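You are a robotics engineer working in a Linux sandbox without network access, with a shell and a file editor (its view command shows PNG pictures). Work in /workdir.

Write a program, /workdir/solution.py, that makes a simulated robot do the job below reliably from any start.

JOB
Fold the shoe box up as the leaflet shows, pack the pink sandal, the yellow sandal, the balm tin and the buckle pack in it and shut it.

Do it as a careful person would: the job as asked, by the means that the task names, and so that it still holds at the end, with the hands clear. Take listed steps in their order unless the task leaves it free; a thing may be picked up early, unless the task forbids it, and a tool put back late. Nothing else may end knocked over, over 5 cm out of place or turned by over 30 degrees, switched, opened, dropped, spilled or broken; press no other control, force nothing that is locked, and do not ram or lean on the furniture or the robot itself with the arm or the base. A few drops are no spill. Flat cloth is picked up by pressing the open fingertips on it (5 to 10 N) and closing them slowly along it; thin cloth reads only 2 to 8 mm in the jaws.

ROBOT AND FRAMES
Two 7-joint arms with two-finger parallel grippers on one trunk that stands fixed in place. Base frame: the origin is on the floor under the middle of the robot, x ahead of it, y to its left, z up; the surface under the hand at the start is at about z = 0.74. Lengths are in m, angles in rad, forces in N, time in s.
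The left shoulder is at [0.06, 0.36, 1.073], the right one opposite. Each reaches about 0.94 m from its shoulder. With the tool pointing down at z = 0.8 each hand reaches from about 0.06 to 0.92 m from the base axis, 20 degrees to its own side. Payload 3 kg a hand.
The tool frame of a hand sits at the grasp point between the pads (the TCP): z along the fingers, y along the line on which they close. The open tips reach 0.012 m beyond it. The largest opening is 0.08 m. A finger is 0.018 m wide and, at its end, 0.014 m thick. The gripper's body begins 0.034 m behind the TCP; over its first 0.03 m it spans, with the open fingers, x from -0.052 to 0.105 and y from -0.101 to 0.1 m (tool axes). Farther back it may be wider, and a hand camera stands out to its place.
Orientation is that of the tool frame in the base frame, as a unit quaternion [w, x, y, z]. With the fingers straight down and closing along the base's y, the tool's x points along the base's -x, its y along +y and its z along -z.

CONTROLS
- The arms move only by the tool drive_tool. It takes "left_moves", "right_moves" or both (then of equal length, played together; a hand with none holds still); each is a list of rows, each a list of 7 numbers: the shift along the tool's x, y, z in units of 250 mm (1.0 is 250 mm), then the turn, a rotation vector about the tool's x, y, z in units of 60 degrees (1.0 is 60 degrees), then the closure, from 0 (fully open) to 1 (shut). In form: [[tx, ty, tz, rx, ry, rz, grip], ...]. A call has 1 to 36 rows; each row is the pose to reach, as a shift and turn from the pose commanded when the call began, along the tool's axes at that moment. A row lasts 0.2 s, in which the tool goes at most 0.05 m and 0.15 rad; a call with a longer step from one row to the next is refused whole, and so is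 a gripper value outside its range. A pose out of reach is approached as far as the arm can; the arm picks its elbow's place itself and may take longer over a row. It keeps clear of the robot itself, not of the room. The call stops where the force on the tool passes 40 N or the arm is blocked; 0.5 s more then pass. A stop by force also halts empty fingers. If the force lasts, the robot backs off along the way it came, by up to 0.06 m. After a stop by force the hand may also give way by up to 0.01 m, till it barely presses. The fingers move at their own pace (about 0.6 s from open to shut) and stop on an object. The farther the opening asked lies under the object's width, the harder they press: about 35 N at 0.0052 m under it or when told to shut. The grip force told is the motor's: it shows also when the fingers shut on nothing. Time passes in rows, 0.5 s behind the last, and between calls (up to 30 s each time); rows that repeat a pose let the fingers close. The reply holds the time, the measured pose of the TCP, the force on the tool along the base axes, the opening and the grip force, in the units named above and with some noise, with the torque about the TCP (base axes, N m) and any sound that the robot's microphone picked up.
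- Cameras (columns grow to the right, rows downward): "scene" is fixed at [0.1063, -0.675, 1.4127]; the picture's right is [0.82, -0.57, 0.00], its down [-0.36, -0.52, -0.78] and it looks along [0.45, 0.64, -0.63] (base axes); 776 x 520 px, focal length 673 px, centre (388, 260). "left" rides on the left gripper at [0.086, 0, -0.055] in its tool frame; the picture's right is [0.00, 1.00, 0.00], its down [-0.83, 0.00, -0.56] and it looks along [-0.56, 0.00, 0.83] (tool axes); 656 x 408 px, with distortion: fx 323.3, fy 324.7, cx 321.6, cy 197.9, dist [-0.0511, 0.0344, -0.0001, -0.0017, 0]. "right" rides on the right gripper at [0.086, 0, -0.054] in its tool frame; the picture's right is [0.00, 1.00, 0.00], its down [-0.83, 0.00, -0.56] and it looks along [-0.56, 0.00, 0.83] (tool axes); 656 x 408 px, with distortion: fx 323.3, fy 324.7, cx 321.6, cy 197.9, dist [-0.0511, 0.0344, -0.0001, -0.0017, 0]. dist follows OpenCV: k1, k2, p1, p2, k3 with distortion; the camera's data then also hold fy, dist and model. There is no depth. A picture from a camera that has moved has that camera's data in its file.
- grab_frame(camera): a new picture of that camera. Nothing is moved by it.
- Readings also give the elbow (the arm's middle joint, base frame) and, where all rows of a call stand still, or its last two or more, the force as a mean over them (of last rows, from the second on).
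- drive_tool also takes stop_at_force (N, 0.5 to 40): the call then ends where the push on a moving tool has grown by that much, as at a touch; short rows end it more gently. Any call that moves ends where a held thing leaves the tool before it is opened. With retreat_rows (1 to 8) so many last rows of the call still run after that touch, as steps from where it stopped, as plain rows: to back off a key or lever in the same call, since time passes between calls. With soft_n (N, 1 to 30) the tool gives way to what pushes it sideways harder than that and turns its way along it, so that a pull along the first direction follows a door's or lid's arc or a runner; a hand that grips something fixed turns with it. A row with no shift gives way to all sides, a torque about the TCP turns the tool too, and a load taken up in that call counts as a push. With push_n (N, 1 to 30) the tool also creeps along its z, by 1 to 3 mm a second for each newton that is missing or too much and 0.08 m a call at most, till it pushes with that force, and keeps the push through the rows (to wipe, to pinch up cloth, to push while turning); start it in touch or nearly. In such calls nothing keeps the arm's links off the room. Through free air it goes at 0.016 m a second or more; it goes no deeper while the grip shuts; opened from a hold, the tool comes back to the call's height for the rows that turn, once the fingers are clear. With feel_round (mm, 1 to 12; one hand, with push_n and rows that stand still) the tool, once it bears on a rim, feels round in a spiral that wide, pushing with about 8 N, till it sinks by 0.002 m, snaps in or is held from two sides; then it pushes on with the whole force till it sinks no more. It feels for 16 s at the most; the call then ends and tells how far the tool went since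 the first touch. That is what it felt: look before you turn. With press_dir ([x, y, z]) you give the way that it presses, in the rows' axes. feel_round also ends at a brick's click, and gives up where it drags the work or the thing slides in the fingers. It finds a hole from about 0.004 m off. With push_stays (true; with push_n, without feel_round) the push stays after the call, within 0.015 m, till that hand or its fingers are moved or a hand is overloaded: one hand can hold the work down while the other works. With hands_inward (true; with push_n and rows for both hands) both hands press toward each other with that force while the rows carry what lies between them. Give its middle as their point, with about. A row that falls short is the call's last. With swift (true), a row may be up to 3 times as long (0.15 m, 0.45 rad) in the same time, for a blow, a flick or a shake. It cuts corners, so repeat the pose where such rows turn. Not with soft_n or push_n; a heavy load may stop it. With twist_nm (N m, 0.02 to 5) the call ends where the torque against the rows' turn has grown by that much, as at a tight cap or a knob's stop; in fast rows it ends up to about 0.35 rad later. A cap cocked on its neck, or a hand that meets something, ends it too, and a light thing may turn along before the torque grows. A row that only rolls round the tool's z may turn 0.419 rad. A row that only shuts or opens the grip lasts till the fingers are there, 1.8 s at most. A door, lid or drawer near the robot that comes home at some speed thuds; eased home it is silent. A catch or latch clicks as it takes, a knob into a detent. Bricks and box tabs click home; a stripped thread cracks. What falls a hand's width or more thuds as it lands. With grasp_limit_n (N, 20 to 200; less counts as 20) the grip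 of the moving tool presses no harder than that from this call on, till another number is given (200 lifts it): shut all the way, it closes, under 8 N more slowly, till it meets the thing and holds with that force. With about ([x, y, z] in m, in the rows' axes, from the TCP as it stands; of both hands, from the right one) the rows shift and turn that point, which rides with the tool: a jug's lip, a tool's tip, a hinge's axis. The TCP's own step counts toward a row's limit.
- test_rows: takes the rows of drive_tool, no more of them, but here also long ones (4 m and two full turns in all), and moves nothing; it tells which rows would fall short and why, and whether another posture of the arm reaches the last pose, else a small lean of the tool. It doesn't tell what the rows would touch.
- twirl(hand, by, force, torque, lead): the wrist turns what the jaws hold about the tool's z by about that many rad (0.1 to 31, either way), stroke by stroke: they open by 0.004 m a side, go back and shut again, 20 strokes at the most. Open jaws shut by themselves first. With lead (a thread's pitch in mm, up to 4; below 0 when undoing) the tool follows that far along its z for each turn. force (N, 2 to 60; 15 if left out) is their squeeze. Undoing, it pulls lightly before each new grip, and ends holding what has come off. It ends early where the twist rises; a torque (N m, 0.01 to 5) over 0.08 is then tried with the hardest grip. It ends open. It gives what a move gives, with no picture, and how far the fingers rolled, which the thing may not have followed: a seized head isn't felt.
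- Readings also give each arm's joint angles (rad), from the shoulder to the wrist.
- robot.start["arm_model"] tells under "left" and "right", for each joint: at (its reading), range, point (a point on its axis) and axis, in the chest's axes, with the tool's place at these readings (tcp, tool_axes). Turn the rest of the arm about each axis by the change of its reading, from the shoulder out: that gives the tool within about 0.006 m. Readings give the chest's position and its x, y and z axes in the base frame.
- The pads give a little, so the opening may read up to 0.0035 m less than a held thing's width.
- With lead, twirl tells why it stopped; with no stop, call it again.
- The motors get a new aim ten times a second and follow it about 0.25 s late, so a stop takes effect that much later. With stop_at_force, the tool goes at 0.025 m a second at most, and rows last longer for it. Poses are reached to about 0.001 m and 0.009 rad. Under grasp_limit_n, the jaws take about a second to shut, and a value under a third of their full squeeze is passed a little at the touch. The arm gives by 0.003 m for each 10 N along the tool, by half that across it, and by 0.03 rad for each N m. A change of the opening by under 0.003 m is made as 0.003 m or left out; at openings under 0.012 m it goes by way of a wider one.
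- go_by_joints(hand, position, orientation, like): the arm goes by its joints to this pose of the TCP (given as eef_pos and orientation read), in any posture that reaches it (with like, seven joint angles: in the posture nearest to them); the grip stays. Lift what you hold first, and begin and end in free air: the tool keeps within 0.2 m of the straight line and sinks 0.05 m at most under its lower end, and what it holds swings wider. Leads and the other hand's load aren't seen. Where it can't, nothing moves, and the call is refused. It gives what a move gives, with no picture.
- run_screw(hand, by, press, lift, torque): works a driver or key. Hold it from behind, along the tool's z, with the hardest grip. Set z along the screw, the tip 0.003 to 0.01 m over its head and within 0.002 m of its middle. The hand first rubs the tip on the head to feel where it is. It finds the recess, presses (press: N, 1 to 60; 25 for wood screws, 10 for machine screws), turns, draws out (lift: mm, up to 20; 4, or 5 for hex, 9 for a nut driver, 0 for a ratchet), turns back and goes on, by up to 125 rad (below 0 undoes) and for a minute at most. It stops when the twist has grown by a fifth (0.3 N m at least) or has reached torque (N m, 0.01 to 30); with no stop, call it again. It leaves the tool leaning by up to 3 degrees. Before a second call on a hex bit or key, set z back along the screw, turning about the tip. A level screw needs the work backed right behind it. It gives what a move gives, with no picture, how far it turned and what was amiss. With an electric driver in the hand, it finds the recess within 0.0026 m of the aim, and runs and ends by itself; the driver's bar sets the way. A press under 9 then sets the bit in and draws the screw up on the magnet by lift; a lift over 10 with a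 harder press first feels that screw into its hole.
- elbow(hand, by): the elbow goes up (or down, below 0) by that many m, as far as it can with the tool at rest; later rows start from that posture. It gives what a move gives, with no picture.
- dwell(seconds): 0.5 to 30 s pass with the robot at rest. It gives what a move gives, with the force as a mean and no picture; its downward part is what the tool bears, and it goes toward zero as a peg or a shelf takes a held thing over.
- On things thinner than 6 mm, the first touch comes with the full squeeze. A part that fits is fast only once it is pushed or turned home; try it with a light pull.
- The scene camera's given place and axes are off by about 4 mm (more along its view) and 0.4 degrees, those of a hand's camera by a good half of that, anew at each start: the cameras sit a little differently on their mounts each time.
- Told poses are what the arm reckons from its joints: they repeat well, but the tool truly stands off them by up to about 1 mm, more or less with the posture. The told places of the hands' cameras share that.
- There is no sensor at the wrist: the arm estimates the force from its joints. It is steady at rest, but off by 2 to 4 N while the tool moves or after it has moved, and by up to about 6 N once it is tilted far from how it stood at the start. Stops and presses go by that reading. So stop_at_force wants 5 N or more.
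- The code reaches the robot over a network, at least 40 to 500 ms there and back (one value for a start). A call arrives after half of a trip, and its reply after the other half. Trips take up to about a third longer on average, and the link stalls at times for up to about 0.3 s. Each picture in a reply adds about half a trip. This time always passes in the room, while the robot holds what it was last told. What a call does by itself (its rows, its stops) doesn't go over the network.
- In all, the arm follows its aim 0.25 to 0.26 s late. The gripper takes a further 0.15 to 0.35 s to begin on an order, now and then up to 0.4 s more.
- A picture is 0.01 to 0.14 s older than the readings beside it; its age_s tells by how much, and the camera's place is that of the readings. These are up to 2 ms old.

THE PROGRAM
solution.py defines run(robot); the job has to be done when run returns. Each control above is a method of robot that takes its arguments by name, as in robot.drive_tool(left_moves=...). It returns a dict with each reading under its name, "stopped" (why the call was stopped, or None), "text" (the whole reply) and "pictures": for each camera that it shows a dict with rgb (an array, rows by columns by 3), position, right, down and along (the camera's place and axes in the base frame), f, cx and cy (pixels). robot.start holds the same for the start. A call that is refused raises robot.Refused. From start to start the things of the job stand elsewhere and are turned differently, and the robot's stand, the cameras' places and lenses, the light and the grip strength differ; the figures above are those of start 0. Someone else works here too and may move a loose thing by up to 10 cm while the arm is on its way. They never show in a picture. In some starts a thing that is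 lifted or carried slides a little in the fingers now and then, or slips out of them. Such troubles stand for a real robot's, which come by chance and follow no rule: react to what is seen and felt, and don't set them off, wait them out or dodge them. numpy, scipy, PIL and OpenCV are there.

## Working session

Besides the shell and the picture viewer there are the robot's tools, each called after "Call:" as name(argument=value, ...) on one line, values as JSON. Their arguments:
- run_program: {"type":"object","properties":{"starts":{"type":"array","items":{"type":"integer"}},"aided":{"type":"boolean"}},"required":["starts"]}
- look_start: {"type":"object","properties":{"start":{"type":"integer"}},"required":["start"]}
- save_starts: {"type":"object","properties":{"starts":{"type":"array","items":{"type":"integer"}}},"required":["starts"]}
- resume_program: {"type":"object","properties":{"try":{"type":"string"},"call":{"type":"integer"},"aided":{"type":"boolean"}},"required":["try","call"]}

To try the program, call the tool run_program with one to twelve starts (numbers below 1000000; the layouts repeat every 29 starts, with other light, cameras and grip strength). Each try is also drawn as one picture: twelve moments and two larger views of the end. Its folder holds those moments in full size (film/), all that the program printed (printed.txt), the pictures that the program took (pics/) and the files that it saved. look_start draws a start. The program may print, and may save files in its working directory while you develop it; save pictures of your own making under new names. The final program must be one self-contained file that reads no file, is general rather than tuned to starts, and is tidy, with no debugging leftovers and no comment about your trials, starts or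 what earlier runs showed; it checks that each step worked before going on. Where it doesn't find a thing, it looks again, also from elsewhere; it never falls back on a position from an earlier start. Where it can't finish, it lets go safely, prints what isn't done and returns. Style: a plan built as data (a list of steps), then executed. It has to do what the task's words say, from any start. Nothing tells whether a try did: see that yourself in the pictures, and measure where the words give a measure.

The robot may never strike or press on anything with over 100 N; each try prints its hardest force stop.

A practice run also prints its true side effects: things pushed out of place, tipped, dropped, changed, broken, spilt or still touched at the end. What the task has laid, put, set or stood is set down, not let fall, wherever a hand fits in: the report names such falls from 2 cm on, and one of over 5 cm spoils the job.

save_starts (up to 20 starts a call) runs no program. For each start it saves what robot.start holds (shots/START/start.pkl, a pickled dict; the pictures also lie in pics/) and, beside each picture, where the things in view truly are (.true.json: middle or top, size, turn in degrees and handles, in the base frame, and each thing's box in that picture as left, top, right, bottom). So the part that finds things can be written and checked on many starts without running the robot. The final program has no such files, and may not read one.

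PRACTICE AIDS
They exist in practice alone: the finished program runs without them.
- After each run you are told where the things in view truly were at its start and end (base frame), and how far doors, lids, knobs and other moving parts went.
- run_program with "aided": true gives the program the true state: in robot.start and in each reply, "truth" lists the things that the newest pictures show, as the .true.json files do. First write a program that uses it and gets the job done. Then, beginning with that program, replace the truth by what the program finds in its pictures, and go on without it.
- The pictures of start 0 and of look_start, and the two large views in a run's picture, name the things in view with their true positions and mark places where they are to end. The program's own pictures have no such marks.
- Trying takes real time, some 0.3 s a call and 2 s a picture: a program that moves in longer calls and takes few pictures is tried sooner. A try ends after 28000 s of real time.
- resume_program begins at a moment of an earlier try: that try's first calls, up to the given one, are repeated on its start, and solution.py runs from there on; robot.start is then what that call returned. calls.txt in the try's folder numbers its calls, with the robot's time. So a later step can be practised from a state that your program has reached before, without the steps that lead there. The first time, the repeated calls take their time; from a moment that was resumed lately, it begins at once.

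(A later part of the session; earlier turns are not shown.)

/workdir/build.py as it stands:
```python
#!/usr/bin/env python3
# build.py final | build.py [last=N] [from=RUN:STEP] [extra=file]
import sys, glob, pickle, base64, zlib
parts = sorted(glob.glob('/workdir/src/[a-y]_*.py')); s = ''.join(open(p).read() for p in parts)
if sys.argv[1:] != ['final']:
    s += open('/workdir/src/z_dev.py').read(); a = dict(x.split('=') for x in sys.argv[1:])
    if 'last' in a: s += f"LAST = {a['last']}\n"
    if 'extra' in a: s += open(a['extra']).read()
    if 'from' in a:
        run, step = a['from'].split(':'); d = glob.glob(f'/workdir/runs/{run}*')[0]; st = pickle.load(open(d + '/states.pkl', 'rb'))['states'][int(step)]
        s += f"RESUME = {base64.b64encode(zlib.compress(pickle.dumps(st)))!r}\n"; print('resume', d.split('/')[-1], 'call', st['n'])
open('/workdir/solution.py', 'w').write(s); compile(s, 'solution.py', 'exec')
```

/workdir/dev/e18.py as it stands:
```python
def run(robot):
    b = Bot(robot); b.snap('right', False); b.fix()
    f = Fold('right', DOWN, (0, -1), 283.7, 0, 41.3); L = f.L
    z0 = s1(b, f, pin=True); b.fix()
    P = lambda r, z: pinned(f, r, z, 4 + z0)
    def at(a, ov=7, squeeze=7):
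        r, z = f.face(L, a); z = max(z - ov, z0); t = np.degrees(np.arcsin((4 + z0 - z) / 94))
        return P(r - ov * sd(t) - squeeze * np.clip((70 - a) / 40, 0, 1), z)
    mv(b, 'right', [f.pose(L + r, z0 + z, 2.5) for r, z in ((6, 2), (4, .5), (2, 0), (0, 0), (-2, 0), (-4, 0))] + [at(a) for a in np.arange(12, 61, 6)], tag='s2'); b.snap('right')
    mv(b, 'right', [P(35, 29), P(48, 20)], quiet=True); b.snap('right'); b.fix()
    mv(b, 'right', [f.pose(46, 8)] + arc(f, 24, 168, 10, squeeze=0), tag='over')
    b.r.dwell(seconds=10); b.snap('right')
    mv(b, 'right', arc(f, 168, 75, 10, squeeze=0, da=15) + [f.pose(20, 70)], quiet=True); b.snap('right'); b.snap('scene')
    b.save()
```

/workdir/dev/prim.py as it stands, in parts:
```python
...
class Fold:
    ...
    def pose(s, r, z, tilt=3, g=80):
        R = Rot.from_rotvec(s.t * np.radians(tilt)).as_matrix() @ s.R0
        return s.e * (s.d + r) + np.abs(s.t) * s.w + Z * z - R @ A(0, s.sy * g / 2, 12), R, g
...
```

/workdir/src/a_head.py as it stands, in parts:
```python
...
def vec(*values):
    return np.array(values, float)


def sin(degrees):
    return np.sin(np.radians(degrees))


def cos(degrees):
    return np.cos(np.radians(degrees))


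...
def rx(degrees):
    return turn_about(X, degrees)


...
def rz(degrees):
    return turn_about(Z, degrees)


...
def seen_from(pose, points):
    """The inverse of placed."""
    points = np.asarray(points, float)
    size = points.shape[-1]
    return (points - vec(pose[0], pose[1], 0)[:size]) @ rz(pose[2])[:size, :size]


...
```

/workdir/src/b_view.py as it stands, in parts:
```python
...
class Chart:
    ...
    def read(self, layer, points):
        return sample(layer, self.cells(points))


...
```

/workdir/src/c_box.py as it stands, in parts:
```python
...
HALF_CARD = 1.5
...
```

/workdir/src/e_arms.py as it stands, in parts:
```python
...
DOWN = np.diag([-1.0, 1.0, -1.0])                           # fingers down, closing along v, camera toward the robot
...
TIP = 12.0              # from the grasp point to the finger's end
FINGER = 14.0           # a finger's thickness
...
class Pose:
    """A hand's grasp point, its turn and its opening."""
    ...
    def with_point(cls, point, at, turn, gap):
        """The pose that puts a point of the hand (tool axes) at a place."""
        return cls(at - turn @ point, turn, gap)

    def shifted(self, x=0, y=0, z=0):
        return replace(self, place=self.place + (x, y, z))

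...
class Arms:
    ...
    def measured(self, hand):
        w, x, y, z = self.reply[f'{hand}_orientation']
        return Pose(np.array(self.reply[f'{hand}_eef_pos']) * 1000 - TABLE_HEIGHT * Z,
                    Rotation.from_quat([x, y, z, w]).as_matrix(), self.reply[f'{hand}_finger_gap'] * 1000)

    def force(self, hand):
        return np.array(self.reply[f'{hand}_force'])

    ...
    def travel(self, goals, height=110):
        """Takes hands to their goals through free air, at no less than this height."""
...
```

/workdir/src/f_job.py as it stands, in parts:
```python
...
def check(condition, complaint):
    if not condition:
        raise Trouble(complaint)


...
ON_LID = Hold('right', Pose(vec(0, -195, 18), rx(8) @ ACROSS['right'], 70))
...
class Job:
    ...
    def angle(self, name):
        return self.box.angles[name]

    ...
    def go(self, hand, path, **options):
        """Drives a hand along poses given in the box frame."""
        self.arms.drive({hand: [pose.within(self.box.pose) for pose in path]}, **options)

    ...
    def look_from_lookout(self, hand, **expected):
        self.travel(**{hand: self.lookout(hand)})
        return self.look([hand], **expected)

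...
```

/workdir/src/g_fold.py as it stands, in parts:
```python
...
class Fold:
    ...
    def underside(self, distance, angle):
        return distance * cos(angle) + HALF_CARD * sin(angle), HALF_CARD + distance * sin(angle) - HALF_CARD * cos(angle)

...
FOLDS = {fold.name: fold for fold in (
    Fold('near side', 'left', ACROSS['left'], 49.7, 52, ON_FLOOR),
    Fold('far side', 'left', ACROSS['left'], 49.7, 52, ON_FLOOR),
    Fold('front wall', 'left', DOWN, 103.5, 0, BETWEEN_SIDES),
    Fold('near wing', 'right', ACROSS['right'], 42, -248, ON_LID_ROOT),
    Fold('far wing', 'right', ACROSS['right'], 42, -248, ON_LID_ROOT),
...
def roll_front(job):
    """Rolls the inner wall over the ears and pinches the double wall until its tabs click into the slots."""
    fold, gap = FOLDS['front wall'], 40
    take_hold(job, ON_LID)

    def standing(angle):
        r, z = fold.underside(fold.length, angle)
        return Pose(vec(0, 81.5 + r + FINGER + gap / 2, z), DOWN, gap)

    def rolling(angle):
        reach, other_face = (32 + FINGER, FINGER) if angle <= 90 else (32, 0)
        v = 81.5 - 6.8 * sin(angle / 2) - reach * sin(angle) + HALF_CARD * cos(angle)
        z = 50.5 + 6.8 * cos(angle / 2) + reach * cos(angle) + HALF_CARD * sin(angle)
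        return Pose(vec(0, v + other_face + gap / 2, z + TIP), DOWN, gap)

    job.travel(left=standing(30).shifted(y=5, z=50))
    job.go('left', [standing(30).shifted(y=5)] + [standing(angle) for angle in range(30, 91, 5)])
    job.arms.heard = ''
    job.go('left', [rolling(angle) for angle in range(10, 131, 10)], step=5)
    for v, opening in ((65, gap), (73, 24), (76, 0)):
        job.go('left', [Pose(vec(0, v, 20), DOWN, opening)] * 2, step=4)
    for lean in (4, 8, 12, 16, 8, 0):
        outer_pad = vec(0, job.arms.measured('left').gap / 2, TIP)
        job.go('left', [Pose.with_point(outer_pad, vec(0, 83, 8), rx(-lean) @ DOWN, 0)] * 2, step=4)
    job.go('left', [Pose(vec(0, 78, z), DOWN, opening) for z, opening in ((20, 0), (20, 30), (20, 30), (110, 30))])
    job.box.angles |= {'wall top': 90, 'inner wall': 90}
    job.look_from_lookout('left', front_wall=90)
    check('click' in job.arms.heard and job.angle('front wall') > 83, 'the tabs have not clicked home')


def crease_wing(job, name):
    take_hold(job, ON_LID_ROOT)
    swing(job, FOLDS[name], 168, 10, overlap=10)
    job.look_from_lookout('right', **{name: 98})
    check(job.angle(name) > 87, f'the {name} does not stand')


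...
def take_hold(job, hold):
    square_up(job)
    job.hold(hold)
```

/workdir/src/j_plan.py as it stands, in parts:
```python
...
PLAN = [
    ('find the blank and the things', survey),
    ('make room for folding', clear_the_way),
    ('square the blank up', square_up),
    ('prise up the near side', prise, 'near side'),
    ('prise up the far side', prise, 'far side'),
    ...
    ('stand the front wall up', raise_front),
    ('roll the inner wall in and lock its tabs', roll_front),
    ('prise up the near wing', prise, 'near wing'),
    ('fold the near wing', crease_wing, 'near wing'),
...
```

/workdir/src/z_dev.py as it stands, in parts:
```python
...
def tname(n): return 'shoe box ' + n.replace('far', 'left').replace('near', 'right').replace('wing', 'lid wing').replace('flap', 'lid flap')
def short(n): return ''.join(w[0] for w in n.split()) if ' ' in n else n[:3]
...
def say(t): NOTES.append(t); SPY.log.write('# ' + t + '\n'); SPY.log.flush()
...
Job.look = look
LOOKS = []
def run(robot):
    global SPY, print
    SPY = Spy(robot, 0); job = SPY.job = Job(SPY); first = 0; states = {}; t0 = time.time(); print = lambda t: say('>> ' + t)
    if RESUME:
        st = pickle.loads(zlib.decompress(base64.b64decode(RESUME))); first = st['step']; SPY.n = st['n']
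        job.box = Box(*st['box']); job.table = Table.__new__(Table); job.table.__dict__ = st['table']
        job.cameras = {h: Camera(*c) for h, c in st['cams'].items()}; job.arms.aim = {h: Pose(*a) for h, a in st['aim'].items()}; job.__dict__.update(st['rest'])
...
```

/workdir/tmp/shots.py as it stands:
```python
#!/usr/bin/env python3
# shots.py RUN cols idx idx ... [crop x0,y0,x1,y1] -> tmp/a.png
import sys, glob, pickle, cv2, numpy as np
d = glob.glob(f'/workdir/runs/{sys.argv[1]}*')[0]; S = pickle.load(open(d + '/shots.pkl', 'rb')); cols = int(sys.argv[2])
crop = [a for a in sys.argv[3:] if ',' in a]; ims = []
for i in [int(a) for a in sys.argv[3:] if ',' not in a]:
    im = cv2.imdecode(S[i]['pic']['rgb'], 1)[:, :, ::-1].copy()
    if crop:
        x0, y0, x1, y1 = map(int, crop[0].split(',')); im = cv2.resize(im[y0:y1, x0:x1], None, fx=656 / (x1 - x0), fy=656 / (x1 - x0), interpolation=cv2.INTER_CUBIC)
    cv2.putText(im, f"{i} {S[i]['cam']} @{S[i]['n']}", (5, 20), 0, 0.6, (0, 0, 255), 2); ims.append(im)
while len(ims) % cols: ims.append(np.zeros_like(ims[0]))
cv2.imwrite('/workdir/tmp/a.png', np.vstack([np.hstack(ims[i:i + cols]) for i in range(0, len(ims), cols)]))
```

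View /workdir/tmp/a.png

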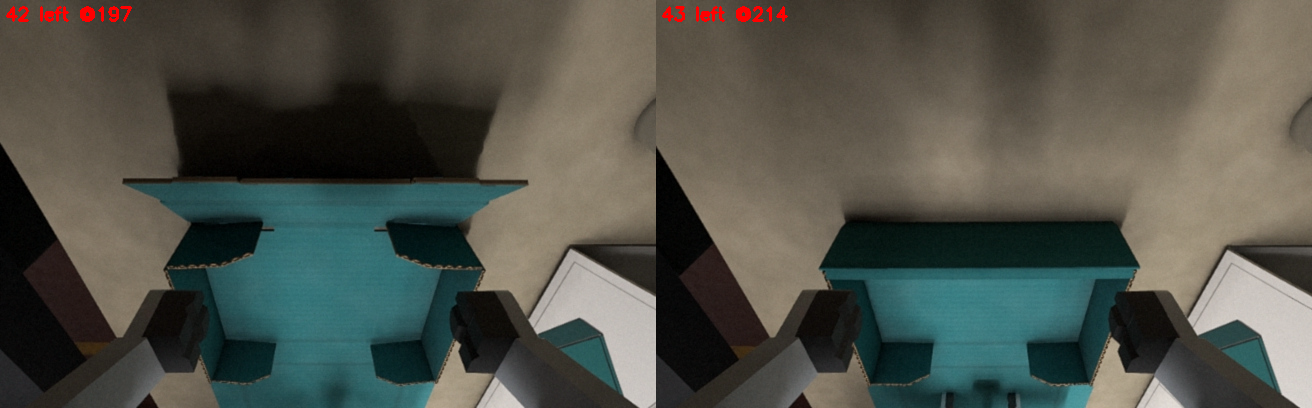

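```bash
cd /workdir; python - <<'E'
import re
p='src/z_dev.py'; s=open(p).read()
s=s.replace("LOOKS = []\n", '''LOOKS = []
def peek(job, hand, names, tag=''):
    SPY.fresh = {}; SPY.grab_frame(camera=hand); t = SPY.fresh.get('shoe box'); m = job.arms.measured(hand)
    o = f"   {SPY.n} peek{len(SPY.shots) - 1} {tag} at {seen_from(job.box.pose, m.place)} F{job.arms.force(hand) @ rz(job.box.pose[2])} g{m.gap:.1f}"
    if t: o += f" box {seen_from(job.box.pose, np.array(t['centre'][:2]) * 1000)} tilt {t['tilt']}"
    say(o + ''.join(f" {short(n)}={SPY.fresh.get(tname(n), {}).get('now')}" for n in names))
''')
open(p,'w').write(s)
E
cat > tmp/x1.py <<'E'
def roll2(job):
    fold, gap = FOLDS['front wall'], 40
    take_hold(job, ON_LID)
    N = ['front wall', 'wall top', 'inner wall']
    def standing(angle):
        r, z = fold.underside(fold.length, angle)
        return Pose(vec(0, 81.5 + r + FINGER + gap / 2, z), DOWN, gap)
    def rolling(angle):
        reach, other_face = (32 + FINGER, FINGER) if angle <= 90 else (32, 0)
        v = 81.5 - 6.8 * sin(angle / 2) - reach * sin(angle) + HALF_CARD * cos(angle)
        z = 50.5 + 6.8 * cos(angle / 2) + reach * cos(angle) + HALF_CARD * sin(angle)
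        return Pose(vec(0, v + other_face + gap / 2, z + TIP), DOWN, gap)
    job.travel(left=standing(30).shifted(y=5, z=50))
    job.go('left', [standing(30).shifted(y=5)] + [standing(angle) for angle in range(30, 91, 5)])
    job.arms.heard = ''
    job.go('left', [rolling(angle) for angle in range(10, 131, 10)], step=5)
    peek(job, 'left', N, '130')
    for v, opening in ((65, gap), (73, 24), (76, 0)):
        job.go('left', [Pose(vec(0, v, 20), DOWN, opening)] * 2, step=4); peek(job, 'left', N, f'g{opening}')
    for rep in range(4):
        for lean in (4, 8, 12, 16, 8, 0) if rep == 0 else (8, 16, 8, 0, -6, 0):
            outer_pad = vec(0, job.arms.measured('left').gap / 2, TIP)
            job.go('left', [Pose.with_point(outer_pad, vec(0, 83, 8), rx(-lean) @ DOWN, 0)] * 2, step=4); peek(job, 'left', N, f'lean{lean}')
        if job.arms.heard.count('click') >= 2: break
    job.go('left', [Pose(vec(0, 78, z), DOWN, opening) for z, opening in ((20, 0), (20, 30), (20, 30), (110, 30))])
    peek(job, 'left', N, 'end')
    job.box.angles |= {'wall top': 90, 'inner wall': 90}
    job.look_from_lookout('left', front_wall=90)
PLAN[13] = ('roll', roll2)
E
./build.py from=061:13 last=13 extra=tmp/x1.py
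```

```text
resume 061_start16 call 185
```

Call:
resume_program(try="061_start16", call=185, aided=true)

```text
start 16: the program ran to its end; ended at 441 s after 52 calls; force stops 0; side effects: bx box lid is still touched; picture: runs/062_start16/film.png
truly, at the start (base frame, m): shoe box middle [0.522, 0.097, 0.741], turned -175.0 degrees; pink sandal middle [0.419, 0.385, 0.76], turned 167.0 degrees; shoe box inside top [0.522, 0.096, 0.743], turned -175.0 degrees; yellow sandal middle [0.414, -0.405, 0.76], turned -136.0 degrees; balm tin middle [0.75, 0.258, 0.75], turned -134.0 degrees; buckle pack middle [0.554, -0.323, 0.751], turned -135.0 degrees; shoe box inner wall middle [0.509, 0.258, 0.741], turned to -0.0 degrees (shut 90.0, open 0.0); shoe box wall top middle [0.511, 0.231, 0.741], turned to -0.0 degrees (shut 90.0, open 0.0); shoe box front wall middle [0.513, 0.203, 0.741], turned to -0.0 degrees (shut 90.0, open 0.0); shoe box lid flap middle [0.548, -0.206, 0.741], turned to 0.0 degrees (shut 90.0, open 0.0); shoe box right front ear middle [0.383, 0.193, 0.741], turned to -0.0 degrees (shut 90.0, open 0.0); shoe box lid middle [0.54, -0.109, 0.741], turned to 0.0 degrees (shut 90.0, open 0.0); shoe box left front ear middle [0.644, 0.215, 0.741], turned to -0.0 degrees (shut 90.0, open 0.0); shoe box left lid wing middle [0.66, -0.102, 0.741], turned to 0.0 degrees (shut 90.0, open 0.0); shoe box right side middle [0.392, 0.086, 0.741], turned to 0.0 degrees (shut 90.0, open 0.0); shoe box right lid wing middle [0.42, -0.123, 0.741], turned to 0.0 degrees (shut 90.0, open 0.0)
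truly, at the end (base frame, m): shoe box middle [0.526, 0.085, 0.742], turned -178.0 degrees; shoe box inside top [0.526, 0.083, 0.743], turned -178.0 degrees; yellow sandal middle [0.414, -0.405, 0.76], turned -136.0 degrees; balm tin middle [0.75, 0.258, 0.75], turned -134.0 degrees; buckle pack middle [0.611, -0.326, 0.751], turned -134.0 degrees; shoe box lid middle [0.531, -0.122, 0.741], turned to 0.0 degrees (shut 90.0, open 0.0); shoe box back wall middle [0.529, -0.021, 0.741], turned to -0.0 degrees (shut 90.0, open 0.0); shoe box lid flap middle [0.534, -0.219, 0.741], turned to 0.0 degrees (shut 90.0, open 0.0); shoe box left lid wing middle [0.652, -0.122, 0.742], turned to 0.1 degrees (shut 90.0, open 0.0); shoe box right lid wing middle [0.411, -0.129, 0.742], turned to 0.1 degrees (shut 90.0, open 0.0); shoe box wall top middle [0.524, 0.163, 0.791], turned to 79.9 degrees (shut 90.0, open 0.0); shoe box left back ear middle [0.607, 0.007, 0.766], turned to 86.1 degrees (shut 90.0, open 0.0); shoe box right back ear middle [0.449, 0.004, 0.766], turned to 87.7 degrees (shut 90.0, open 0.0); shoe box front wall middle [0.524, 0.167, 0.766], turned to 89.5 degrees (shut 90.0, open 0.0); shoe box inner wall middle [0.524, 0.16, 0.768], turned to 99.2 degrees (shut 90.0, open 0.0); shoe box left side middle [0.632, 0.088, 0.766], turned to 90.2 degrees (shut 90.0, open 0.0)
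truly, parts that move: shoe box inner wall turns from 90 (shut) to 0 (open) degrees: -0 at the start, -0 to 110.2 on the way, 99.2 at the end; shoe box wall top turns from 90 (shut) to 0 (open) degrees: -0 at the start, -0.1 to 96.7 on the way, 79.9 at the end; shoe box front wall turns from 90 (shut) to 0 (open) degrees: -0 at the start, -0.1 to 90.5 on the way, 89.5 at the end; shoe box lid flap turns from 90 (shut) to 0 (open) degrees: 0 at the start, 0 to 0 on the way, 0 at the end; shoe box right front ear turns from 90 (shut) to 0 (open) degrees: -0 at the start, -57.8 to 142.5 on the way, 89.6 at the end; shoe box lid turns from 90 (shut) to 0 (open) degrees: 0 at the start, -0.1 to 6 on the way, 0 at the end; shoe box left front ear turns from 90 (shut) to 0 (open) degrees: -0 at the start, -45.4 to 142.9 on the way, 89.6 at the end; shoe box left lid wing turns from 90 (shut) to 0 (open) degrees: 0 at the start, 0 to 0.1 on the way, 0.1 at the end
END in step 13, 0 troubles, 83s real
```

```bash
cd /workdir; cat runs/062*/notes.txt
```

```text
13 @185 0s roll
   188 look0 d[-2.6  0.5] 0.3 err [ 0.3 -1.1] -0.4 fw=41(36) wt=0(7)
   195 look1 d[3.8 3.9] 1.1 err [ 0.8 -1.2] 0.1 fw=40(36) wt=0(7)
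   197 look3 d[ 0.4 -0. ] -0.2 err [ 1.2 -1.2] -0.1 fw=40(36) wt=0(7)
   203 peek4 130 at [ 0.4 68.6 48.7] F[ 0.7 -1.2  5.9] g40.3 box [-0.2  1.2] tilt 0 fw=90.4 wt=75.6 iw=44.7
   205 peek5 g40 at [ 0.7 64.7 21.8] F[-1.2  4.3  4.9] g40.9 box [-0.2  1.2] tilt 0 fw=89.8 wt=96.6 iw=41.0
   207 peek6 g24 at [ 0.2 73.1 20.2] F[-0.4  2.4 -2.4] g26.1 box [-0.2  2.2] tilt 1 fw=88.7 wt=96.4 iw=62.9
   209 peek7 g0 at [ 0.  74.2 20.6] F[ 1.  -1.7 -2.3] g23.4 box [-0.2  2.2] tilt 1 fw=88.7 wt=89.9 iw=72.2
   211 peek8 lean4 at [ 0.2 75.2 20.4] F[-1.9  9.6 -0.8] g21.5 box [-0.2  2.2] tilt 0 fw=88.6 wt=86.1 iw=78.0
   213 peek9 lean8 at [ 0.3 77.6 20.6] F[-2.9 10.4 -1.5] g17.8 box [-0.2  2.2] tilt 0 fw=88.7 wt=78.8 iw=89.2
   215 peek10 lean12 at [ 0.3 79.1 21.8] F[-0.2  8.2 -2.3] g16.2 box [-0.2  1.2] tilt 0 fw=89.0 wt=74.0 iw=97.2
   217 peek11 lean16 at [ 0.2 80.5 21.2] F[-0.8  7.  -2.6] g14.5 box [-0.2  1.2] tilt 1 fw=89.7 wt=69.8 iw=108.0
   219 peek12 lean8 at [ 0.5 79.8 20.8] F[-0.2  9.  -1. ] g12.2 box [-0.2  1.2] tilt 1 fw=89.8 wt=69.9 iw=108.1
   221 peek13 lean0 at [ 0.5 79.7 20.5] F[-2.7 10.8  1.9] g9.9 box [-0.2  1.2] tilt 0 fw=90.2 wt=69.1 iw=109.4
   223 peek14 lean8 at [ 0.3 80.3 20.3] F[ 2.1  3.6 -0.2] g10.6 box [-0.2  1.2] tilt 1 fw=89.9 wt=70.5 iw=109.6
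   225 peek15 lean16 at [ 0.3 80.9 20.6] F[0.3 2.6 0.3] g12.9 box [-0.2  1.2] tilt 2 fw=89.9 wt=69.9 iw=110.2
   ! 226 roll2:1505 heard: click, click
   227 peek16 lean8 at [ 0.5 80.5 20.1] F[-0.8  8.4 -0.2] g10.6 box [-0.2  1.2] tilt 1 fw=89.6 wt=80.3 iw=100.2
   229 peek17 lean0 at [ 0.5 80.  19.8] F[-1.3  7.5 -0.6] g9.2 box [-0.2  1.2] tilt 0 fw=90.3 wt=80.4 iw=100.1
   231 peek18 lean-6 at [ 0.7 79.9 20.9] F[-2.1 10.6  1.7] g9.9 box [-0.2  1.2] tilt 1 fw=90.5 wt=80.5 iw=100.0
   233 peek19 lean0 at [ 0.6 80.3 19.8] F[-0.7  9.3 -1.5] g9.2 box [-0.2  1.2] tilt 0 fw=89.8 wt=80.4 iw=100.0
   235 peek20 end at [ -0.2  77.6 110.2] F[-3.   1.  -0.5] g30.4 box [-0.2  1.2] tilt 0 fw=89.5 wt=79.9 iw=99.2
   237 look21 d[-0.1 -0.7] 0.4 err [ 0.1 -1.8] -0.7 fw=87(90) wt=88(80) iw=90(99) fbe=91(86) ns=91 nbe=93(88)
END
```

```bash
cd /workdir
python - <<'E'
p='src/g_fold.py'; s=open(p).read()
a=s.index("    job.arms.heard = ''\n"); b=s.index("def crease_wing")
s=s[:a]+'''    job.go('left', [rolling(angle) for angle in range(10, 131, 10)], step=5)
    job.go('left', [Pose(vec(0, 65, 20), DOWN, gap)] * 2, step=4)
    job.box.angles |= {'front wall': 90, 'wall top': 90, 'inner wall': 45}


def lock_tabs(job):
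    """Pinches the double wall and rocks the hand, which walks the tabs over the floor till they click into the slots."""
    arms = job.arms
    if arms.aim['left'].place[2] > 50:
        take_hold(job, ON_LID)
        job.travel(left=Pose(vec(0, 68, 90), DOWN, 70))
        job.go('left', [Pose(vec(0, 68, 20), DOWN, 70)] + [Pose(vec(0, 65, 20), DOWN, 40)] * 3, step=10)
    arms.heard = ''
    for v, gap in ((73, 24), (76, 0)):
        job.go('left', [Pose(vec(0, v, 20), DOWN, gap)] * 2, step=4)
    for leans in [(4, 8, 12, 16, 8, 0)] + [(8, 18, 8, 0)] * 5:
        for lean in leans:
            outer_pad = vec(0, arms.measured('left').gap / 2, TIP)
            job.go('left', [Pose.with_point(outer_pad, vec(0, 83, 8), rx(-lean) @ DOWN, 0)] * 2, step=4)
        if arms.heard.count('click') >= 2:
            break
    job.go('left', [Pose(vec(0, 78, z), DOWN, gap) for z, gap in ((20, 0), (20, 30), (20, 30), (75, 30))])
    on_top = Pose(vec(0, 74, 54 + TIP), DOWN, 0)
    job.go('left', [on_top.shifted(z=10)] * 3 + [on_top.shifted(z=2), on_top])
    job.go('left', [on_top] * 6, push_n=20)
    job.box.angles |= {'wall top': 85, 'inner wall': 95}
    job.look_from_lookout('left', front_wall=90)
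    check('click' in arms.heard and job.angle('front wall') > 83, 'the tabs have not clicked home')


'''+s[b:]
s=s.replace('"""Rolls the inner wall over the ears and pinches the double wall until its tabs click into the slots."""','"""Pushes the front wall against the ears and rolls the inner wall over them, down into the box."""')
open(p,'w').write(s)
p='src/j_plan.py'; s=open(p).read()
s=s.replace("    ('roll the inner wall in and lock its tabs', roll_front),\n","    ('roll the inner wall in', roll_front),\n    ('press its tabs into the slots', lock_tabs),\n")
open(p,'w').write(s)
E
./build.py from=061:13
```

```text
resume 061_start16 call 185
```

Call:
resume_program(try="061_start16", call=185, aided=true)

```text
start 16: the program ran to its end; ended at 1011 s after 299 calls; force stops 3, the hardest at 54 N; side effects: none; picture: runs/063_start16/film.png
truly, at the start (base frame, m): shoe box middle [0.522, 0.097, 0.741], turned -175.0 degrees; pink sandal middle [0.419, 0.385, 0.76], turned 167.0 degrees; shoe box inside top [0.522, 0.096, 0.743], turned -175.0 degrees; yellow sandal middle [0.414, -0.405, 0.76], turned -136.0 degrees; balm tin middle [0.75, 0.258, 0.75], turned -134.0 degrees; buckle pack middle [0.554, -0.323, 0.751], turned -135.0 degrees; shoe box inner wall middle [0.509, 0.258, 0.741], turned to -0.0 degrees (shut 90.0, open 0.0); shoe box wall top middle [0.511, 0.231, 0.741], turned to -0.0 degrees (shut 90.0, open 0.0); shoe box front wall middle [0.513, 0.203, 0.741], turned to -0.0 degrees (shut 90.0, open 0.0); shoe box lid flap middle [0.548, -0.206, 0.741], turned to 0.0 degrees (shut 90.0, open 0.0); shoe box right front ear middle [0.383, 0.193, 0.741], turned to -0.0 degrees (shut 90.0, open 0.0); shoe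 box lid middle [0.54, -0.109, 0.741], turned to 0.0 degrees (shut 90.0, open 0.0); shoe box left front ear middle [0.644, 0.215, 0.741], turned to -0.0 degrees (shut 90.0, open 0.0); shoe box left lid wing middle [0.66, -0.102, 0.741], turned to 0.0 degrees (shut 90.0, open 0.0); shoe box right side middle [0.392, 0.086, 0.741], turned to 0.0 degrees (shut 90.0, open 0.0); shoe box right lid wing middle [0.42, -0.123, 0.741], turned to 0.0 degrees (shut 90.0, open 0.0)
truly, at the end (base frame, m): shoe box middle [0.536, 0.073, 0.741], turned -179.0 degrees; pink sandal middle [0.604, 0.067, 0.763], turned 87.0 degrees; shoe box inside top [0.536, 0.071, 0.743], turned -179.0 degrees; yellow sandal middle [0.467, 0.067, 0.763], turned -96.0 degrees; balm tin middle [0.537, 0.034, 0.753], turned 167.0 degrees; buckle pack middle [0.534, 0.096, 0.754], turned -89.0 degrees; shoe box wall top middle [0.535, 0.151, 0.791], turned to 82.5 degrees (shut 90.0, open 0.0); shoe box lid flap middle [0.537, 0.007, 0.942], turned to 41.1 degrees (shut 90.0, open 0.0); shoe box lid middle [0.538, -0.025, 0.855], turned to 50.1 degrees (shut 90.0, open 0.0); shoe box front wall middle [0.535, 0.154, 0.766], turned to 89.5 degrees (shut 90.0, open 0.0); shoe box inner wall middle [0.535, 0.147, 0.767], turned to 96.5 degrees (shut 90.0, open 0.0); shoe box right lid wing middle [0.438, -0.007, 0.854], turned to 97.8 degrees (shut 90.0, open 0.0); shoe box left lid wing middle [0.637, -0.004, 0.854], turned to 97.7 degrees (shut 90.0, open 0.0); shoe box right side middle [0.429, 0.071, 0.766], turned to 90.1 degrees (shut 90.0, open 0.0); shoe box left side middle [0.642, 0.074, 0.766], turned to 91.6 degrees (shut 90.0, open 0.0); shoe box back wall middle [0.538, -0.024, 0.761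], turned to 51.3 degrees (shut 90.0, open 0.0)
truly, parts that move: shoe box inner wall turns from 90 (shut) to 0 (open) degrees: -0 at the start, -0 to 108.9 on the way, 96.5 at the end; shoe box wall top turns from 90 (shut) to 0 (open) degrees: -0 at the start, -0 to 96.3 on the way, 82.5 at the end; shoe box front wall turns from 90 (shut) to 0 (open) degrees: -0 at the start, -0 to 90.6 on the way, 89.5 at the end; shoe box lid flap turns from 90 (shut) to 0 (open) degrees: 0 at the start, 0 to 94 on the way, 41.1 at the end; shoe box right front ear turns from 90 (shut) to 0 (open) degrees: -0 at the start, -0 to 94.2 on the way, 89.6 at the end; shoe box lid turns from 90 (shut) to 0 (open) degrees: 0 at the start, 0 to 86.2 on the way, 50.1 at the end; shoe box left front ear turns from 90 (shut) to 0 (open) degrees: -0 at the start, -0 to 94.2 on the way, 89.6 at the end; shoe box left lid wing turns from 90 (shut) to 0 (open) degrees: 0 at the start, 0 to 163.5 on the way, 97.7 at the end
FAILED in step 27, 7 troubles, 714s real
```

```bash
cd /workdir; cat $(ls -d runs/*/ | tail -1)notes.txt | cut -c1-220
```

```text
13 @185 0s roll the inner wall in
   188 look0 d[-2.4  0.7] 0.2 err [ 0.5 -0.9] -0.4 fw=41(36) wt=0(7)
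   195 look1 d[3.7 3.7] 0.9 err [ 0.7 -1.3] -0.1 fw=40(36) wt=0(7)
   197 look3 d[0.6 0.2] -0.2 err [ 1.3 -1.1] -0.3 fw=40(36) wt=0(7)
14 @203 414s press its tabs into the slots
   ! 210 lock_tabs:1098 heard: click, click
   217 look4 d[ 0.5 -1.1] 0.3 err [-0.2 -2.2] -0.0 fw=87(89) ffe=83(90) fbe=90(86) nbe=93(88)
15 @217 437s prise up the near wing
   220 look5 d[-0.4  1.3] 0.1 err [ 0.4 -0.9] 0.0 nbe=88(88)
   230 look6 d[ 3.2 -1.9] 0.8 err [-0.4 -0.7] -0.2 nw=4(4)
   235 look7 d[-0.9 -0.6] 0.3 err [ 0.7 -1.3] 0.1 nw=20(21)
16 @236 473s fold the near wing
   239 look8 d[-1.6  0.5] -0.2 err [ 0.1 -0.8] -0.0
   248 look9 d[ 1.3 -2.6] 0.2 err [-0.4 -0.3] 0.2 nw=98(98)
17 @248 502s prise up the far wing
   251 look10 d[-0.5  0.3] -0.1 err [ 0.  -1.1] 0.1
   261 look11 d[ 1.9 -3.3] -0.8 err [ 0.  -0.3] 0.3 fw=7(7)
   266 look12 d[ 0.3 -0.4] -0.1 err [ 0.3 -0.8] 0.2 fw=22(22)
18 @267 536s fold the far wing
   270 look13 d[-0.6  0.6] 0.1 err [-0.2 -1.2] 0.3
   279 look14 d[ 1.5 -1.9] -0.3 err [ 0.3 -1. ] 0.1 fw=98(98)
19 @279 564s prise up the flap
   282 look15 d[-0.5  0.4] 0.0 err [ 0.8 -0.7] 0.1 ffe=83(90) nfe=82(90)
   291 look16 d[-0.4 -2.5] -0.2 err [ 0.4 -1.1] -0.1 fla=5(4) ffe=83(90) nfe=82(90)
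   296 look17 d[-0.   0.4] -0.0 err [ 0.4 -0.7] -0.1 fla=5(5) ffe=83(90) nfe=82(90)
>> prise up the flap: the flap stays flat
   301 look18 d[ 0.  -0.8] 0.1 err [ 0.4 -0.5] -0.1 ffe=83(90) nfe=82(90)
   310 look19 d[ 0.1 -2.2] 0.0 err [ 0.5 -0.7] -0.0 fla=9(8) ffe=83(90) nfe=82(90)
   315 look20 d[-0.3 -0. ] 0.0 err [ 0.2 -0.7] -0.0 fla=11(11) ffe=83(90) nfe=82(90)
>> prise up the flap: the flap stays flat
   320 look21 d[ 0.  -1.4] 0.0 err [ 0.3 -1.1] 0.0 ffe=83(90) nfe=82(90)
   329 look22 d[-0.3 -2.3] -0.2 err [ 0.  -0.3] -0.2 fla=15(14) ffe=83(90) nfe=82(90)
   334 look23 d[-0.3 -0.1] 0.0 err [-0.3 -0.4] -0.2 fla=16(15) ffe=83(90) nfe=82(90)
20 @336 695s fold the flap
   338 look24 d[-0.4 -1.9] 0.0 err [ 0.3 -0.3] -0.1 wt=88(84) ffe=83(90) nfe=82(90)
   346 look25 d[-0.3 -1.9] -0.2 err [ 0.  -0.2] -0.3 wt=88(84) fla=52(51) ffe=83(90) nfe=82(90)
21 @348 719s raise the back wall and the lid
   350 look26 d[-0.2 -1.5] 0.0 err [-0.2 -0.7] -0.3 wt=88(83) ffe=83(90) nfe=82(90)
   ! 358 raise_lid:1170 the left wrist leant on something, up to 4 N
   ! 359 raise_lid:1171 the left wrist leant on something, up to 7 N
   ! 360 raise_lid:1172 the left wrist leant on something, up to 5 N
   365 look27 d[ 0.3 -3.7] -0.1 err [ 0.1 -2.4] -0.3 wt=88(82) bw=42(44) lid=10(13) fla=52(44) ffe=83(90) fbe=91(87) nfe=82(90) nbe=92
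22 @365 767s pack the pink sandal
   367 look28 d[0.1 0.3] -0.0 err [ 0.2 -2. ] -0.3 wt=88(82) fla=52(44) ffe=83(90) fbe=92(87) nfe=82(90)
23 @378 792s pack the yellow sandal
   380 look31 d[0.1 0.1] 0.0 err [ 0.3 -2. ] -0.3 wt=89(82) fla=52(44) ffe=83(90) nfe=82(90)
24 @394 824s make room between the sandals
   396 look34 d[-0.1  0.2] -0.0 err [ 0.2 -1.8] -0.3 wt=90(82) lid=9(13) fla=52(44)
25 @399 836s pack the balm tin
   402 look35 d[ 0.6 -0.9] -0.3 err [-0.2 -1.7] -0.6 wt=90(82) fla=52(44)
>> pack the balm tin: the balm tin is not in the jaws
   412 look38 d[0.5 0.2] -0.0 err [ 0.3 -1.5] -0.7 wt=90(82) lid=9(13) fla=52(44) nbe=93(88)
26 @423 878s pack the buckle pack
   425 look41 d[ 0.9 -0.6] 0.3 err [ 0.2 -2.1] -0.4 wt=92(82) lid=9(13) fla=52(44)
27 @438 909s shut the lid
   440 look44 d[0.1 0.1] 0.1 err [ 0.3 -2. ] -0.3 wt=91(82) lid=8(13) fla=52(44)
   454 look45 d[1.3 5.7] 0.1 err [ 0.5 -2.3] -0.3 wt=89(82) iw=102(97) bw=67(52) lid=23(50) fla=85(41)
>> shut the lid: the lid has sprung open
   459 look47 d[-0.1  0.2] 0.0 err [ 0.4 -2.1] -0.3 wt=88(82) iw=102(97) bw=67(52) lid=29(50) fla=85(41)
   ! 462 shut_lid:1210 stopped in row 20 (right hand): the force on the tool passed its limit at 53 N (the readings are from after the stop); the commanded pose is now the m
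>> shut the lid: stopped in row 20 (right hand): the force on the tool passed its limit at 53 N (the readings are from after the stop); the commanded pose is now the measured one
   468 look48 d[1.5 3. ] 0.1 err [-0.1 -2. ] -0.2 wt=88(82) iw=102(97) bw=64(51) lid=32(50) fla=85(41)
   ! 471 shut_lid:1210 stopped in row 20 (right hand): the force on the tool passed its limit at 46 N (the readings are from after the stop); the commanded pose is now the m
>> shut the lid: stopped in row 20 (right hand): the force on the tool passed its limit at 46 N (the readings are from after the stop); the commanded pose is now the measured one
   477 look49 d[0.8 1.8] 0.2 err [ 0.6 -2.2] 0.0 wt=89(82) iw=101(97) bw=64(51) lid=35(50) fla=85(41)
   ! 480 shut_lid:1210 stopped in row 20 (right hand): the force on the tool passed its limit at 54 N (the readings are from after the stop); the commanded pose is now the m
>> shut the lid: stopped in row 20 (right hand): the force on the tool passed its limit at 54 N (the readings are from after the stop); the commanded pose is now the measured one
FAILED
```

View /workdir/runs/063_start16/film.png

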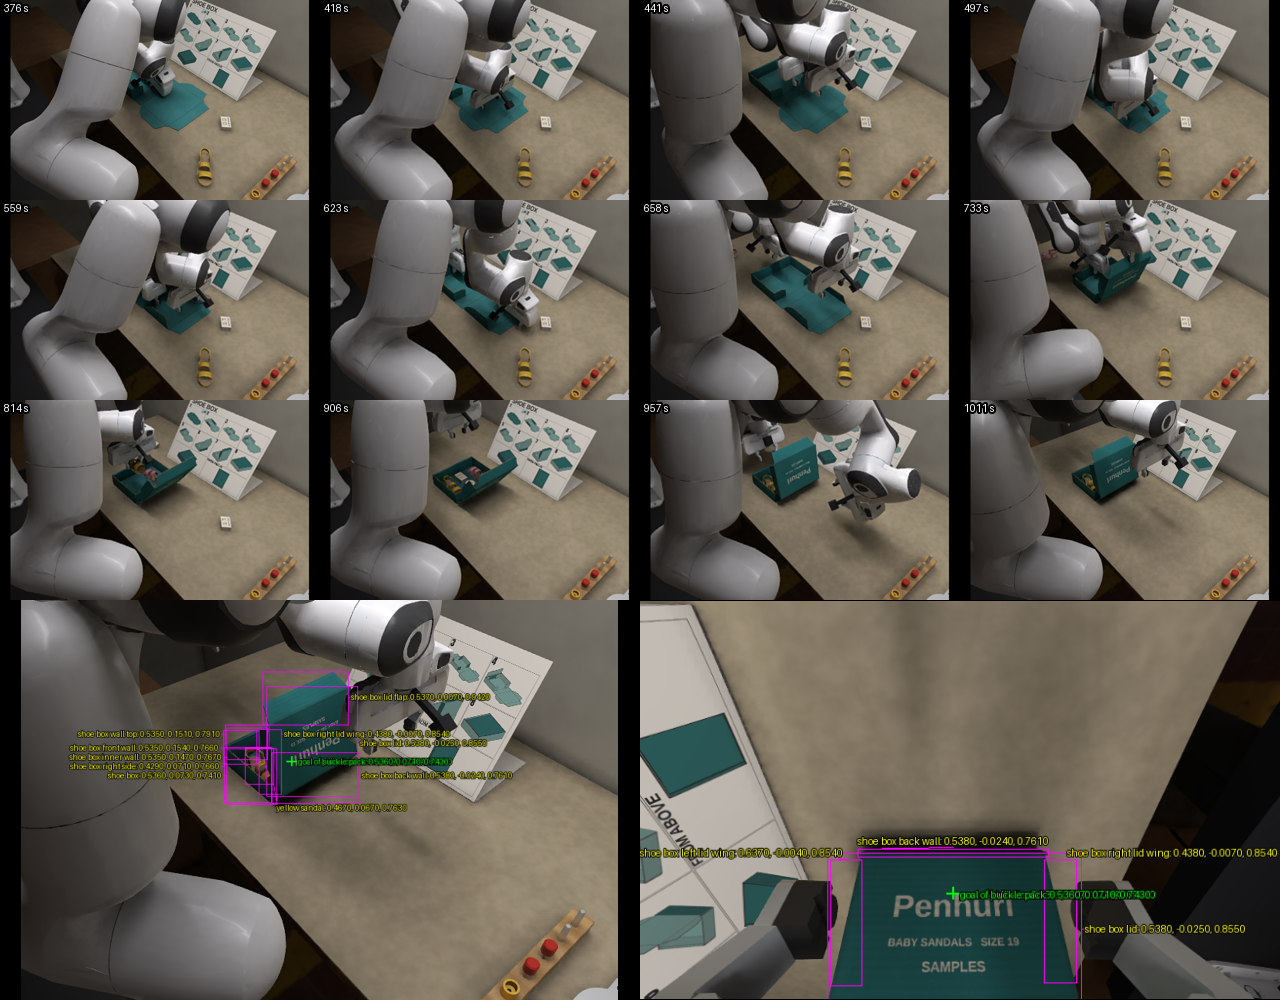

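```bash
cd /workdir; awk '($1>=283 && $1<=296) || ($1>=403 && $1<=409) || ($1>=440 && $1<=454)' runs/063_start16/log.txt | cut -c1-250; cat dev/e23.py dev/e24.py; grep -n "flap" -B1 -A12 dev/e18.py | head -60
```

```text
283 573s hold:813 | l [-0. 77.4 29.6] F[-1.4 -0.2 -0.4] g9.6 | r [1.2 -279.5 149.1] F[1.1 -0.2 -0.4] g79.9
284 577s lift_edge:959 | l [-0.2 77.4 29.8] F[-2.4 0.6 -0.8] g9.6 | r [0.2 -291.9 84. ] F[-1. 0.8 2.3] g79.9
285 579s lift_edge:960 | l [-0. 77.5 29.6] F[-2.2 0.4 0.1] g9.6 | r [0.3 -292.6 14.2] F[-1.9 -0.1 7. ] g79.9
286 583s lift_edge:963 | l [0.2 81.6 29.5] F[-2.5 10.3 1.3] g9.6 | r [0.5 -282. 13.9] F[0.4 -13.1 4.1] g79.9
287 584s lift_edge:970 | l [0.4 83. 29.9] F[-2.2 13.8 1.8] g9.6 | r [0.3 -276.1 24.1] F[0.5 -17.9 1. ] g79.9
288 586s lift_edge:972 | l [-0.5 77.5 29.9] F[-1. 1.3 0.4] g9.6 | r [-0.5 -292.4 16.4] F[-0.4 0.4 -0.1] g79.9
289 587s prise:984 | l [-0.4 77.7 29.7] F[-1.2 0.6 -0.7] g9.6 | r [-0.5 -293.3 110.1] F[0.5 0.7 0.1] g79.9
290 591s prise:984 | l [-0.4 77.7 29.7] F[-1.4 0.3 -2.1] g9.6 | r [0.3 -278.6 150.5] F[-0.4 -1. -0.2] g79.9
291 pic 16 right
292 595s prise:985 | l [-0.4 79.9 29.7] F[-0.8 0.3 -1.1] g9.6 | r [0.2 -292.7 83.8] F[0.1 0.9 1.9] g79.9
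293 600s prise:993 | l [-0.1 80.5 29.6] F[-1.2 2. 0.2] g9.6 | r [0.2 -289.3 27. ] F[-1.1 -0.3 2.6] g79.9
294 601s prise:994 | l [-0. 80.3 29.4] F[-1.5 1.5 -0.1] g9.6 | r [-0.2 -290. 110.5] F[-0.1 -1.8 0.8] g79.9
295 605s prise:994 | l [-0.1 80.5 29.5] F[-2.2 2.5 0.2] g9.6 | r [-0.3 -279.2 151. ] F[-1.1 -0.7 -1.5] g79.9
296 pic 17 right
403 844s locate:1263 | l [194.3 199. 199.2] F[-2.7 2.3 -0.6] g79.9 | r [2.2 -278.6 235.3] F[-0.5 -1.3 0.5] g79.9
404 pic 36 left
405 846s pick:1280 | l [222.7 200.1 120. ] F[-1.8 1.5 -0.9] g79.9 | r [2. -278.6 235.2] F[-0.1 0.8 1.3] g79.9
406 pic 37 left
407 848s pick:1288 | l [222.2 199.5 19.9] F[-3.4 0.2 -0.8] g67.7 | r [1.9 -278.6 235.3] F[0.3 0.8 1.8] g79.9
408 851s pick:1289 | l [222.1 199.5 19.7] F[-3.4 0.1 -1. ] g0.0 | r [2. -278.6 235.2] F[0.4 0.8 1.8] g79.9
409 853s withdraw:834 | l [222.8 199.5 238.2] F[-2. 0.1 -2.5] g0.0 | r [2.1 -278.8 235. ] F[-0.4 -1. 1.8] g79.9
440 pic 44 left
441 916s shut_lid:1208 | l [0.1 112.9 86.8] F[-1.4 1.4 -1. ] g59.7 | r [0.4 -317.6 146.1] F[-2.5 0.7 2.7] g60.1
442 917s shut_lid:1209 | l [-0.3 96.1 41.6] F[-2.2 3.9 -0.5] g59.7 | r [0.1 -317.4 146.5] F[-1.5 -0.8 2.4] g60.1
443 922s shut_lid:1210 | l [-0.5 97. 41.6] F[-2.2 4.9 -0.2] g59.7 | r [0.4 -75.8 74.9] F[-1.8 -0.7 6.5] g60.7
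444 923s shut_lid:1211 | l [-0.3 154. 143.9] F[0.1 1.8 -2.5] g59.7 | r [-0.4 -75.2 74.6] F[-0. -2.4 2.6] g60.1
445 925s shut_lid:1212 | l [-0.2 153.2 143.9] F[0.3 2.4 -2.1] g59.7 | r [-0.9 -67.5 71.6] F[0.5 -2.2 4.8] g60.4
446 929s shut_lid:1213 | l [-0.2 73.6 98.7] F[-2.4 6.9 -1.7] g59.7 | r [-0.7 -69.2 74. ] F[-2.6 -6.9 10. ] g60.1
447 931s shut_lid:1217 | l [0.8 81.6 74.8] F[-1.3 14.9 -6.7] g59.7 | r [1.8 -64.4 77.9] F[-8.7 -18.6 31.6] g59.4
448 933s shut_lid:1218 | l [-0.4 152.1 108.7] F[-2.7 0.7 -1.2] g59.7 | r [-0.4 -59.5 65.7] F[-0.1 -1.1 3.7] g60.1
449 935s shut_lid:1219 | l [-0.7 151.9 108.5] F[-2.3 0.2 -1.6] g59.7 | r [-0.5 -55.2 63.3] F[-3.5 -6.8 12.3] g59.7
450 939s shut_lid:1220 | l [-0.7 151.9 108.5] F[-2.4 0.2 -1.5] g59.7 | r [-0.4 -55.1 63.2] F[-3.2 -6.5 11.9] g59.7
451 940s shut_lid:1221 | l [-0.4 151.9 108.3] F[-2.2 0.3 -1.7] g59.7 | r [-0.5 -66.5 119.5] F[0.6 -3.5 -0.5] g60.1
452 944s shut_lid:1223 | l [0.3 159.3 149.2] F[-2.3 0.1 0.5] g78.5 | r [-0.8 -279.5 150.3] F[-1.3 -2. 1.8] g79.9
453 pic 45 left
454 pic 46 right
def run(robot):
    b = Bot(robot); b.snap('left', False); b.fix()
    b.go(left=[front(100, 80, 25), front(95, 35, 25), front(84, 35, 25)], tag='stop')
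    p, R = b.aim('right'); q, Q, g = lidfinger(50)
    mv(b, 'right', [(p + A(0, -60, 30), R), (q + A(0, -60, 30), Q, g), (q + A(0, -15, 0), Q, g)], tag='behind'); b.snap('scene')
    for Ts in (range(50, 76, 5), range(80, 101, 5), range(105, 121, 5), range(125, 136, 5)):
        mv(b, 'right', [lidfinger(T) for T in Ts], tag=f'{Ts[-1]}'); b.snap('scene')
    b.go(left=[front(135, 35, 25), front(135, 57, 15)], tag='leave'); b.snap('scene')
    mv(b, 'right', [lidfinger(T) for T in range(140, 161, 5)], tag='160'); b.snap('scene')
    for v in (90, 80, 72, 68):
        b.go(left=[front(v, 57, 12)], tag=f'tuck {v}', step=8); b.snap('scene')
    mv(b, 'right', [lidfinger(T) for T in (163, 166, 169, 171)], tag='171'); b.snap('scene')
    b.go(left=[front(80, 57, 12), front(140, 90, 12)], tag='leave', step=10); b.snap('scene')
    mv(b, 'right', [lidfinger(T) for T in (174, 177, 180)], tag='180'); b.snap('scene')
    mv(b, 'right', [lidfinger(180, sink=3)] * 2, tag='sink'); b.snap('scene')
    p, R = b.aim('right'); mv(b, 'right', [(p + A(0, -5, 5), R), (p + A(0, -10, 60), R), (p + A(0, -150, 150), DOWN)], tag='away'); b.snap('scene')
    b.r.dwell(seconds=30); b.snap('scene')
    b.save()
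def run(robot):
    b = Bot(robot); b.snap('left', False); b.fix(); b.g['left'] = b.g['right'] = 60
    b.go(left=[front(140, 35, 25), front(140, 140, 35)], tag='leave')
    mv(b, 'right', [lidfinger(T) for T in range(140, 153, 4)], tag='152'); b.snap('left'); b.snap('scene', False)
    for phis in ((20, 40, 60), (70, 80, 90), (100, 110)):
        b.go(left=[front(*flappt(29, p, 31), 35) for p in phis], tag=f'tuck {phis[-1]}', step=8); b.snap('left')
    for gas in ((26, 23, 20), (18, 16), (14, 12)):
        b.go(left=[front(*flappt(ga + 1, 112 + (26 - ga) * .5, min(31, 31 - (21 - ga) * 1.5)), 35 - (29 - ga)) for ga in gas], right=[lidfinger(180 - ga) for ga in gas], tag=f'down {gas[-1]}', step=8); b.snap('left'); b.snap('scene', False)
    b.go(left=[front(80, 68, 18), front(140, 100, 18)], tag='leave', step=10); b.snap('scene')
    mv(b, 'right', [lidfinger(T) for T in (171, 174, 177, 180)], tag='180'); b.snap('scene')
    mv(b, 'right', [lidfinger(180, sink=4)] * 2, tag='sink'); b.snap('scene')
    p, R = b.aim('right'); mv(b, 'right', [(p + A(0, -5, 5), R), (p + A(0, -10, 60), R), (p + A(0, -150, 150), DOWN)], tag='away'); b.snap('scene')
    b.r.dwell(seconds=30); b.snap('scene')
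    b.save()
```

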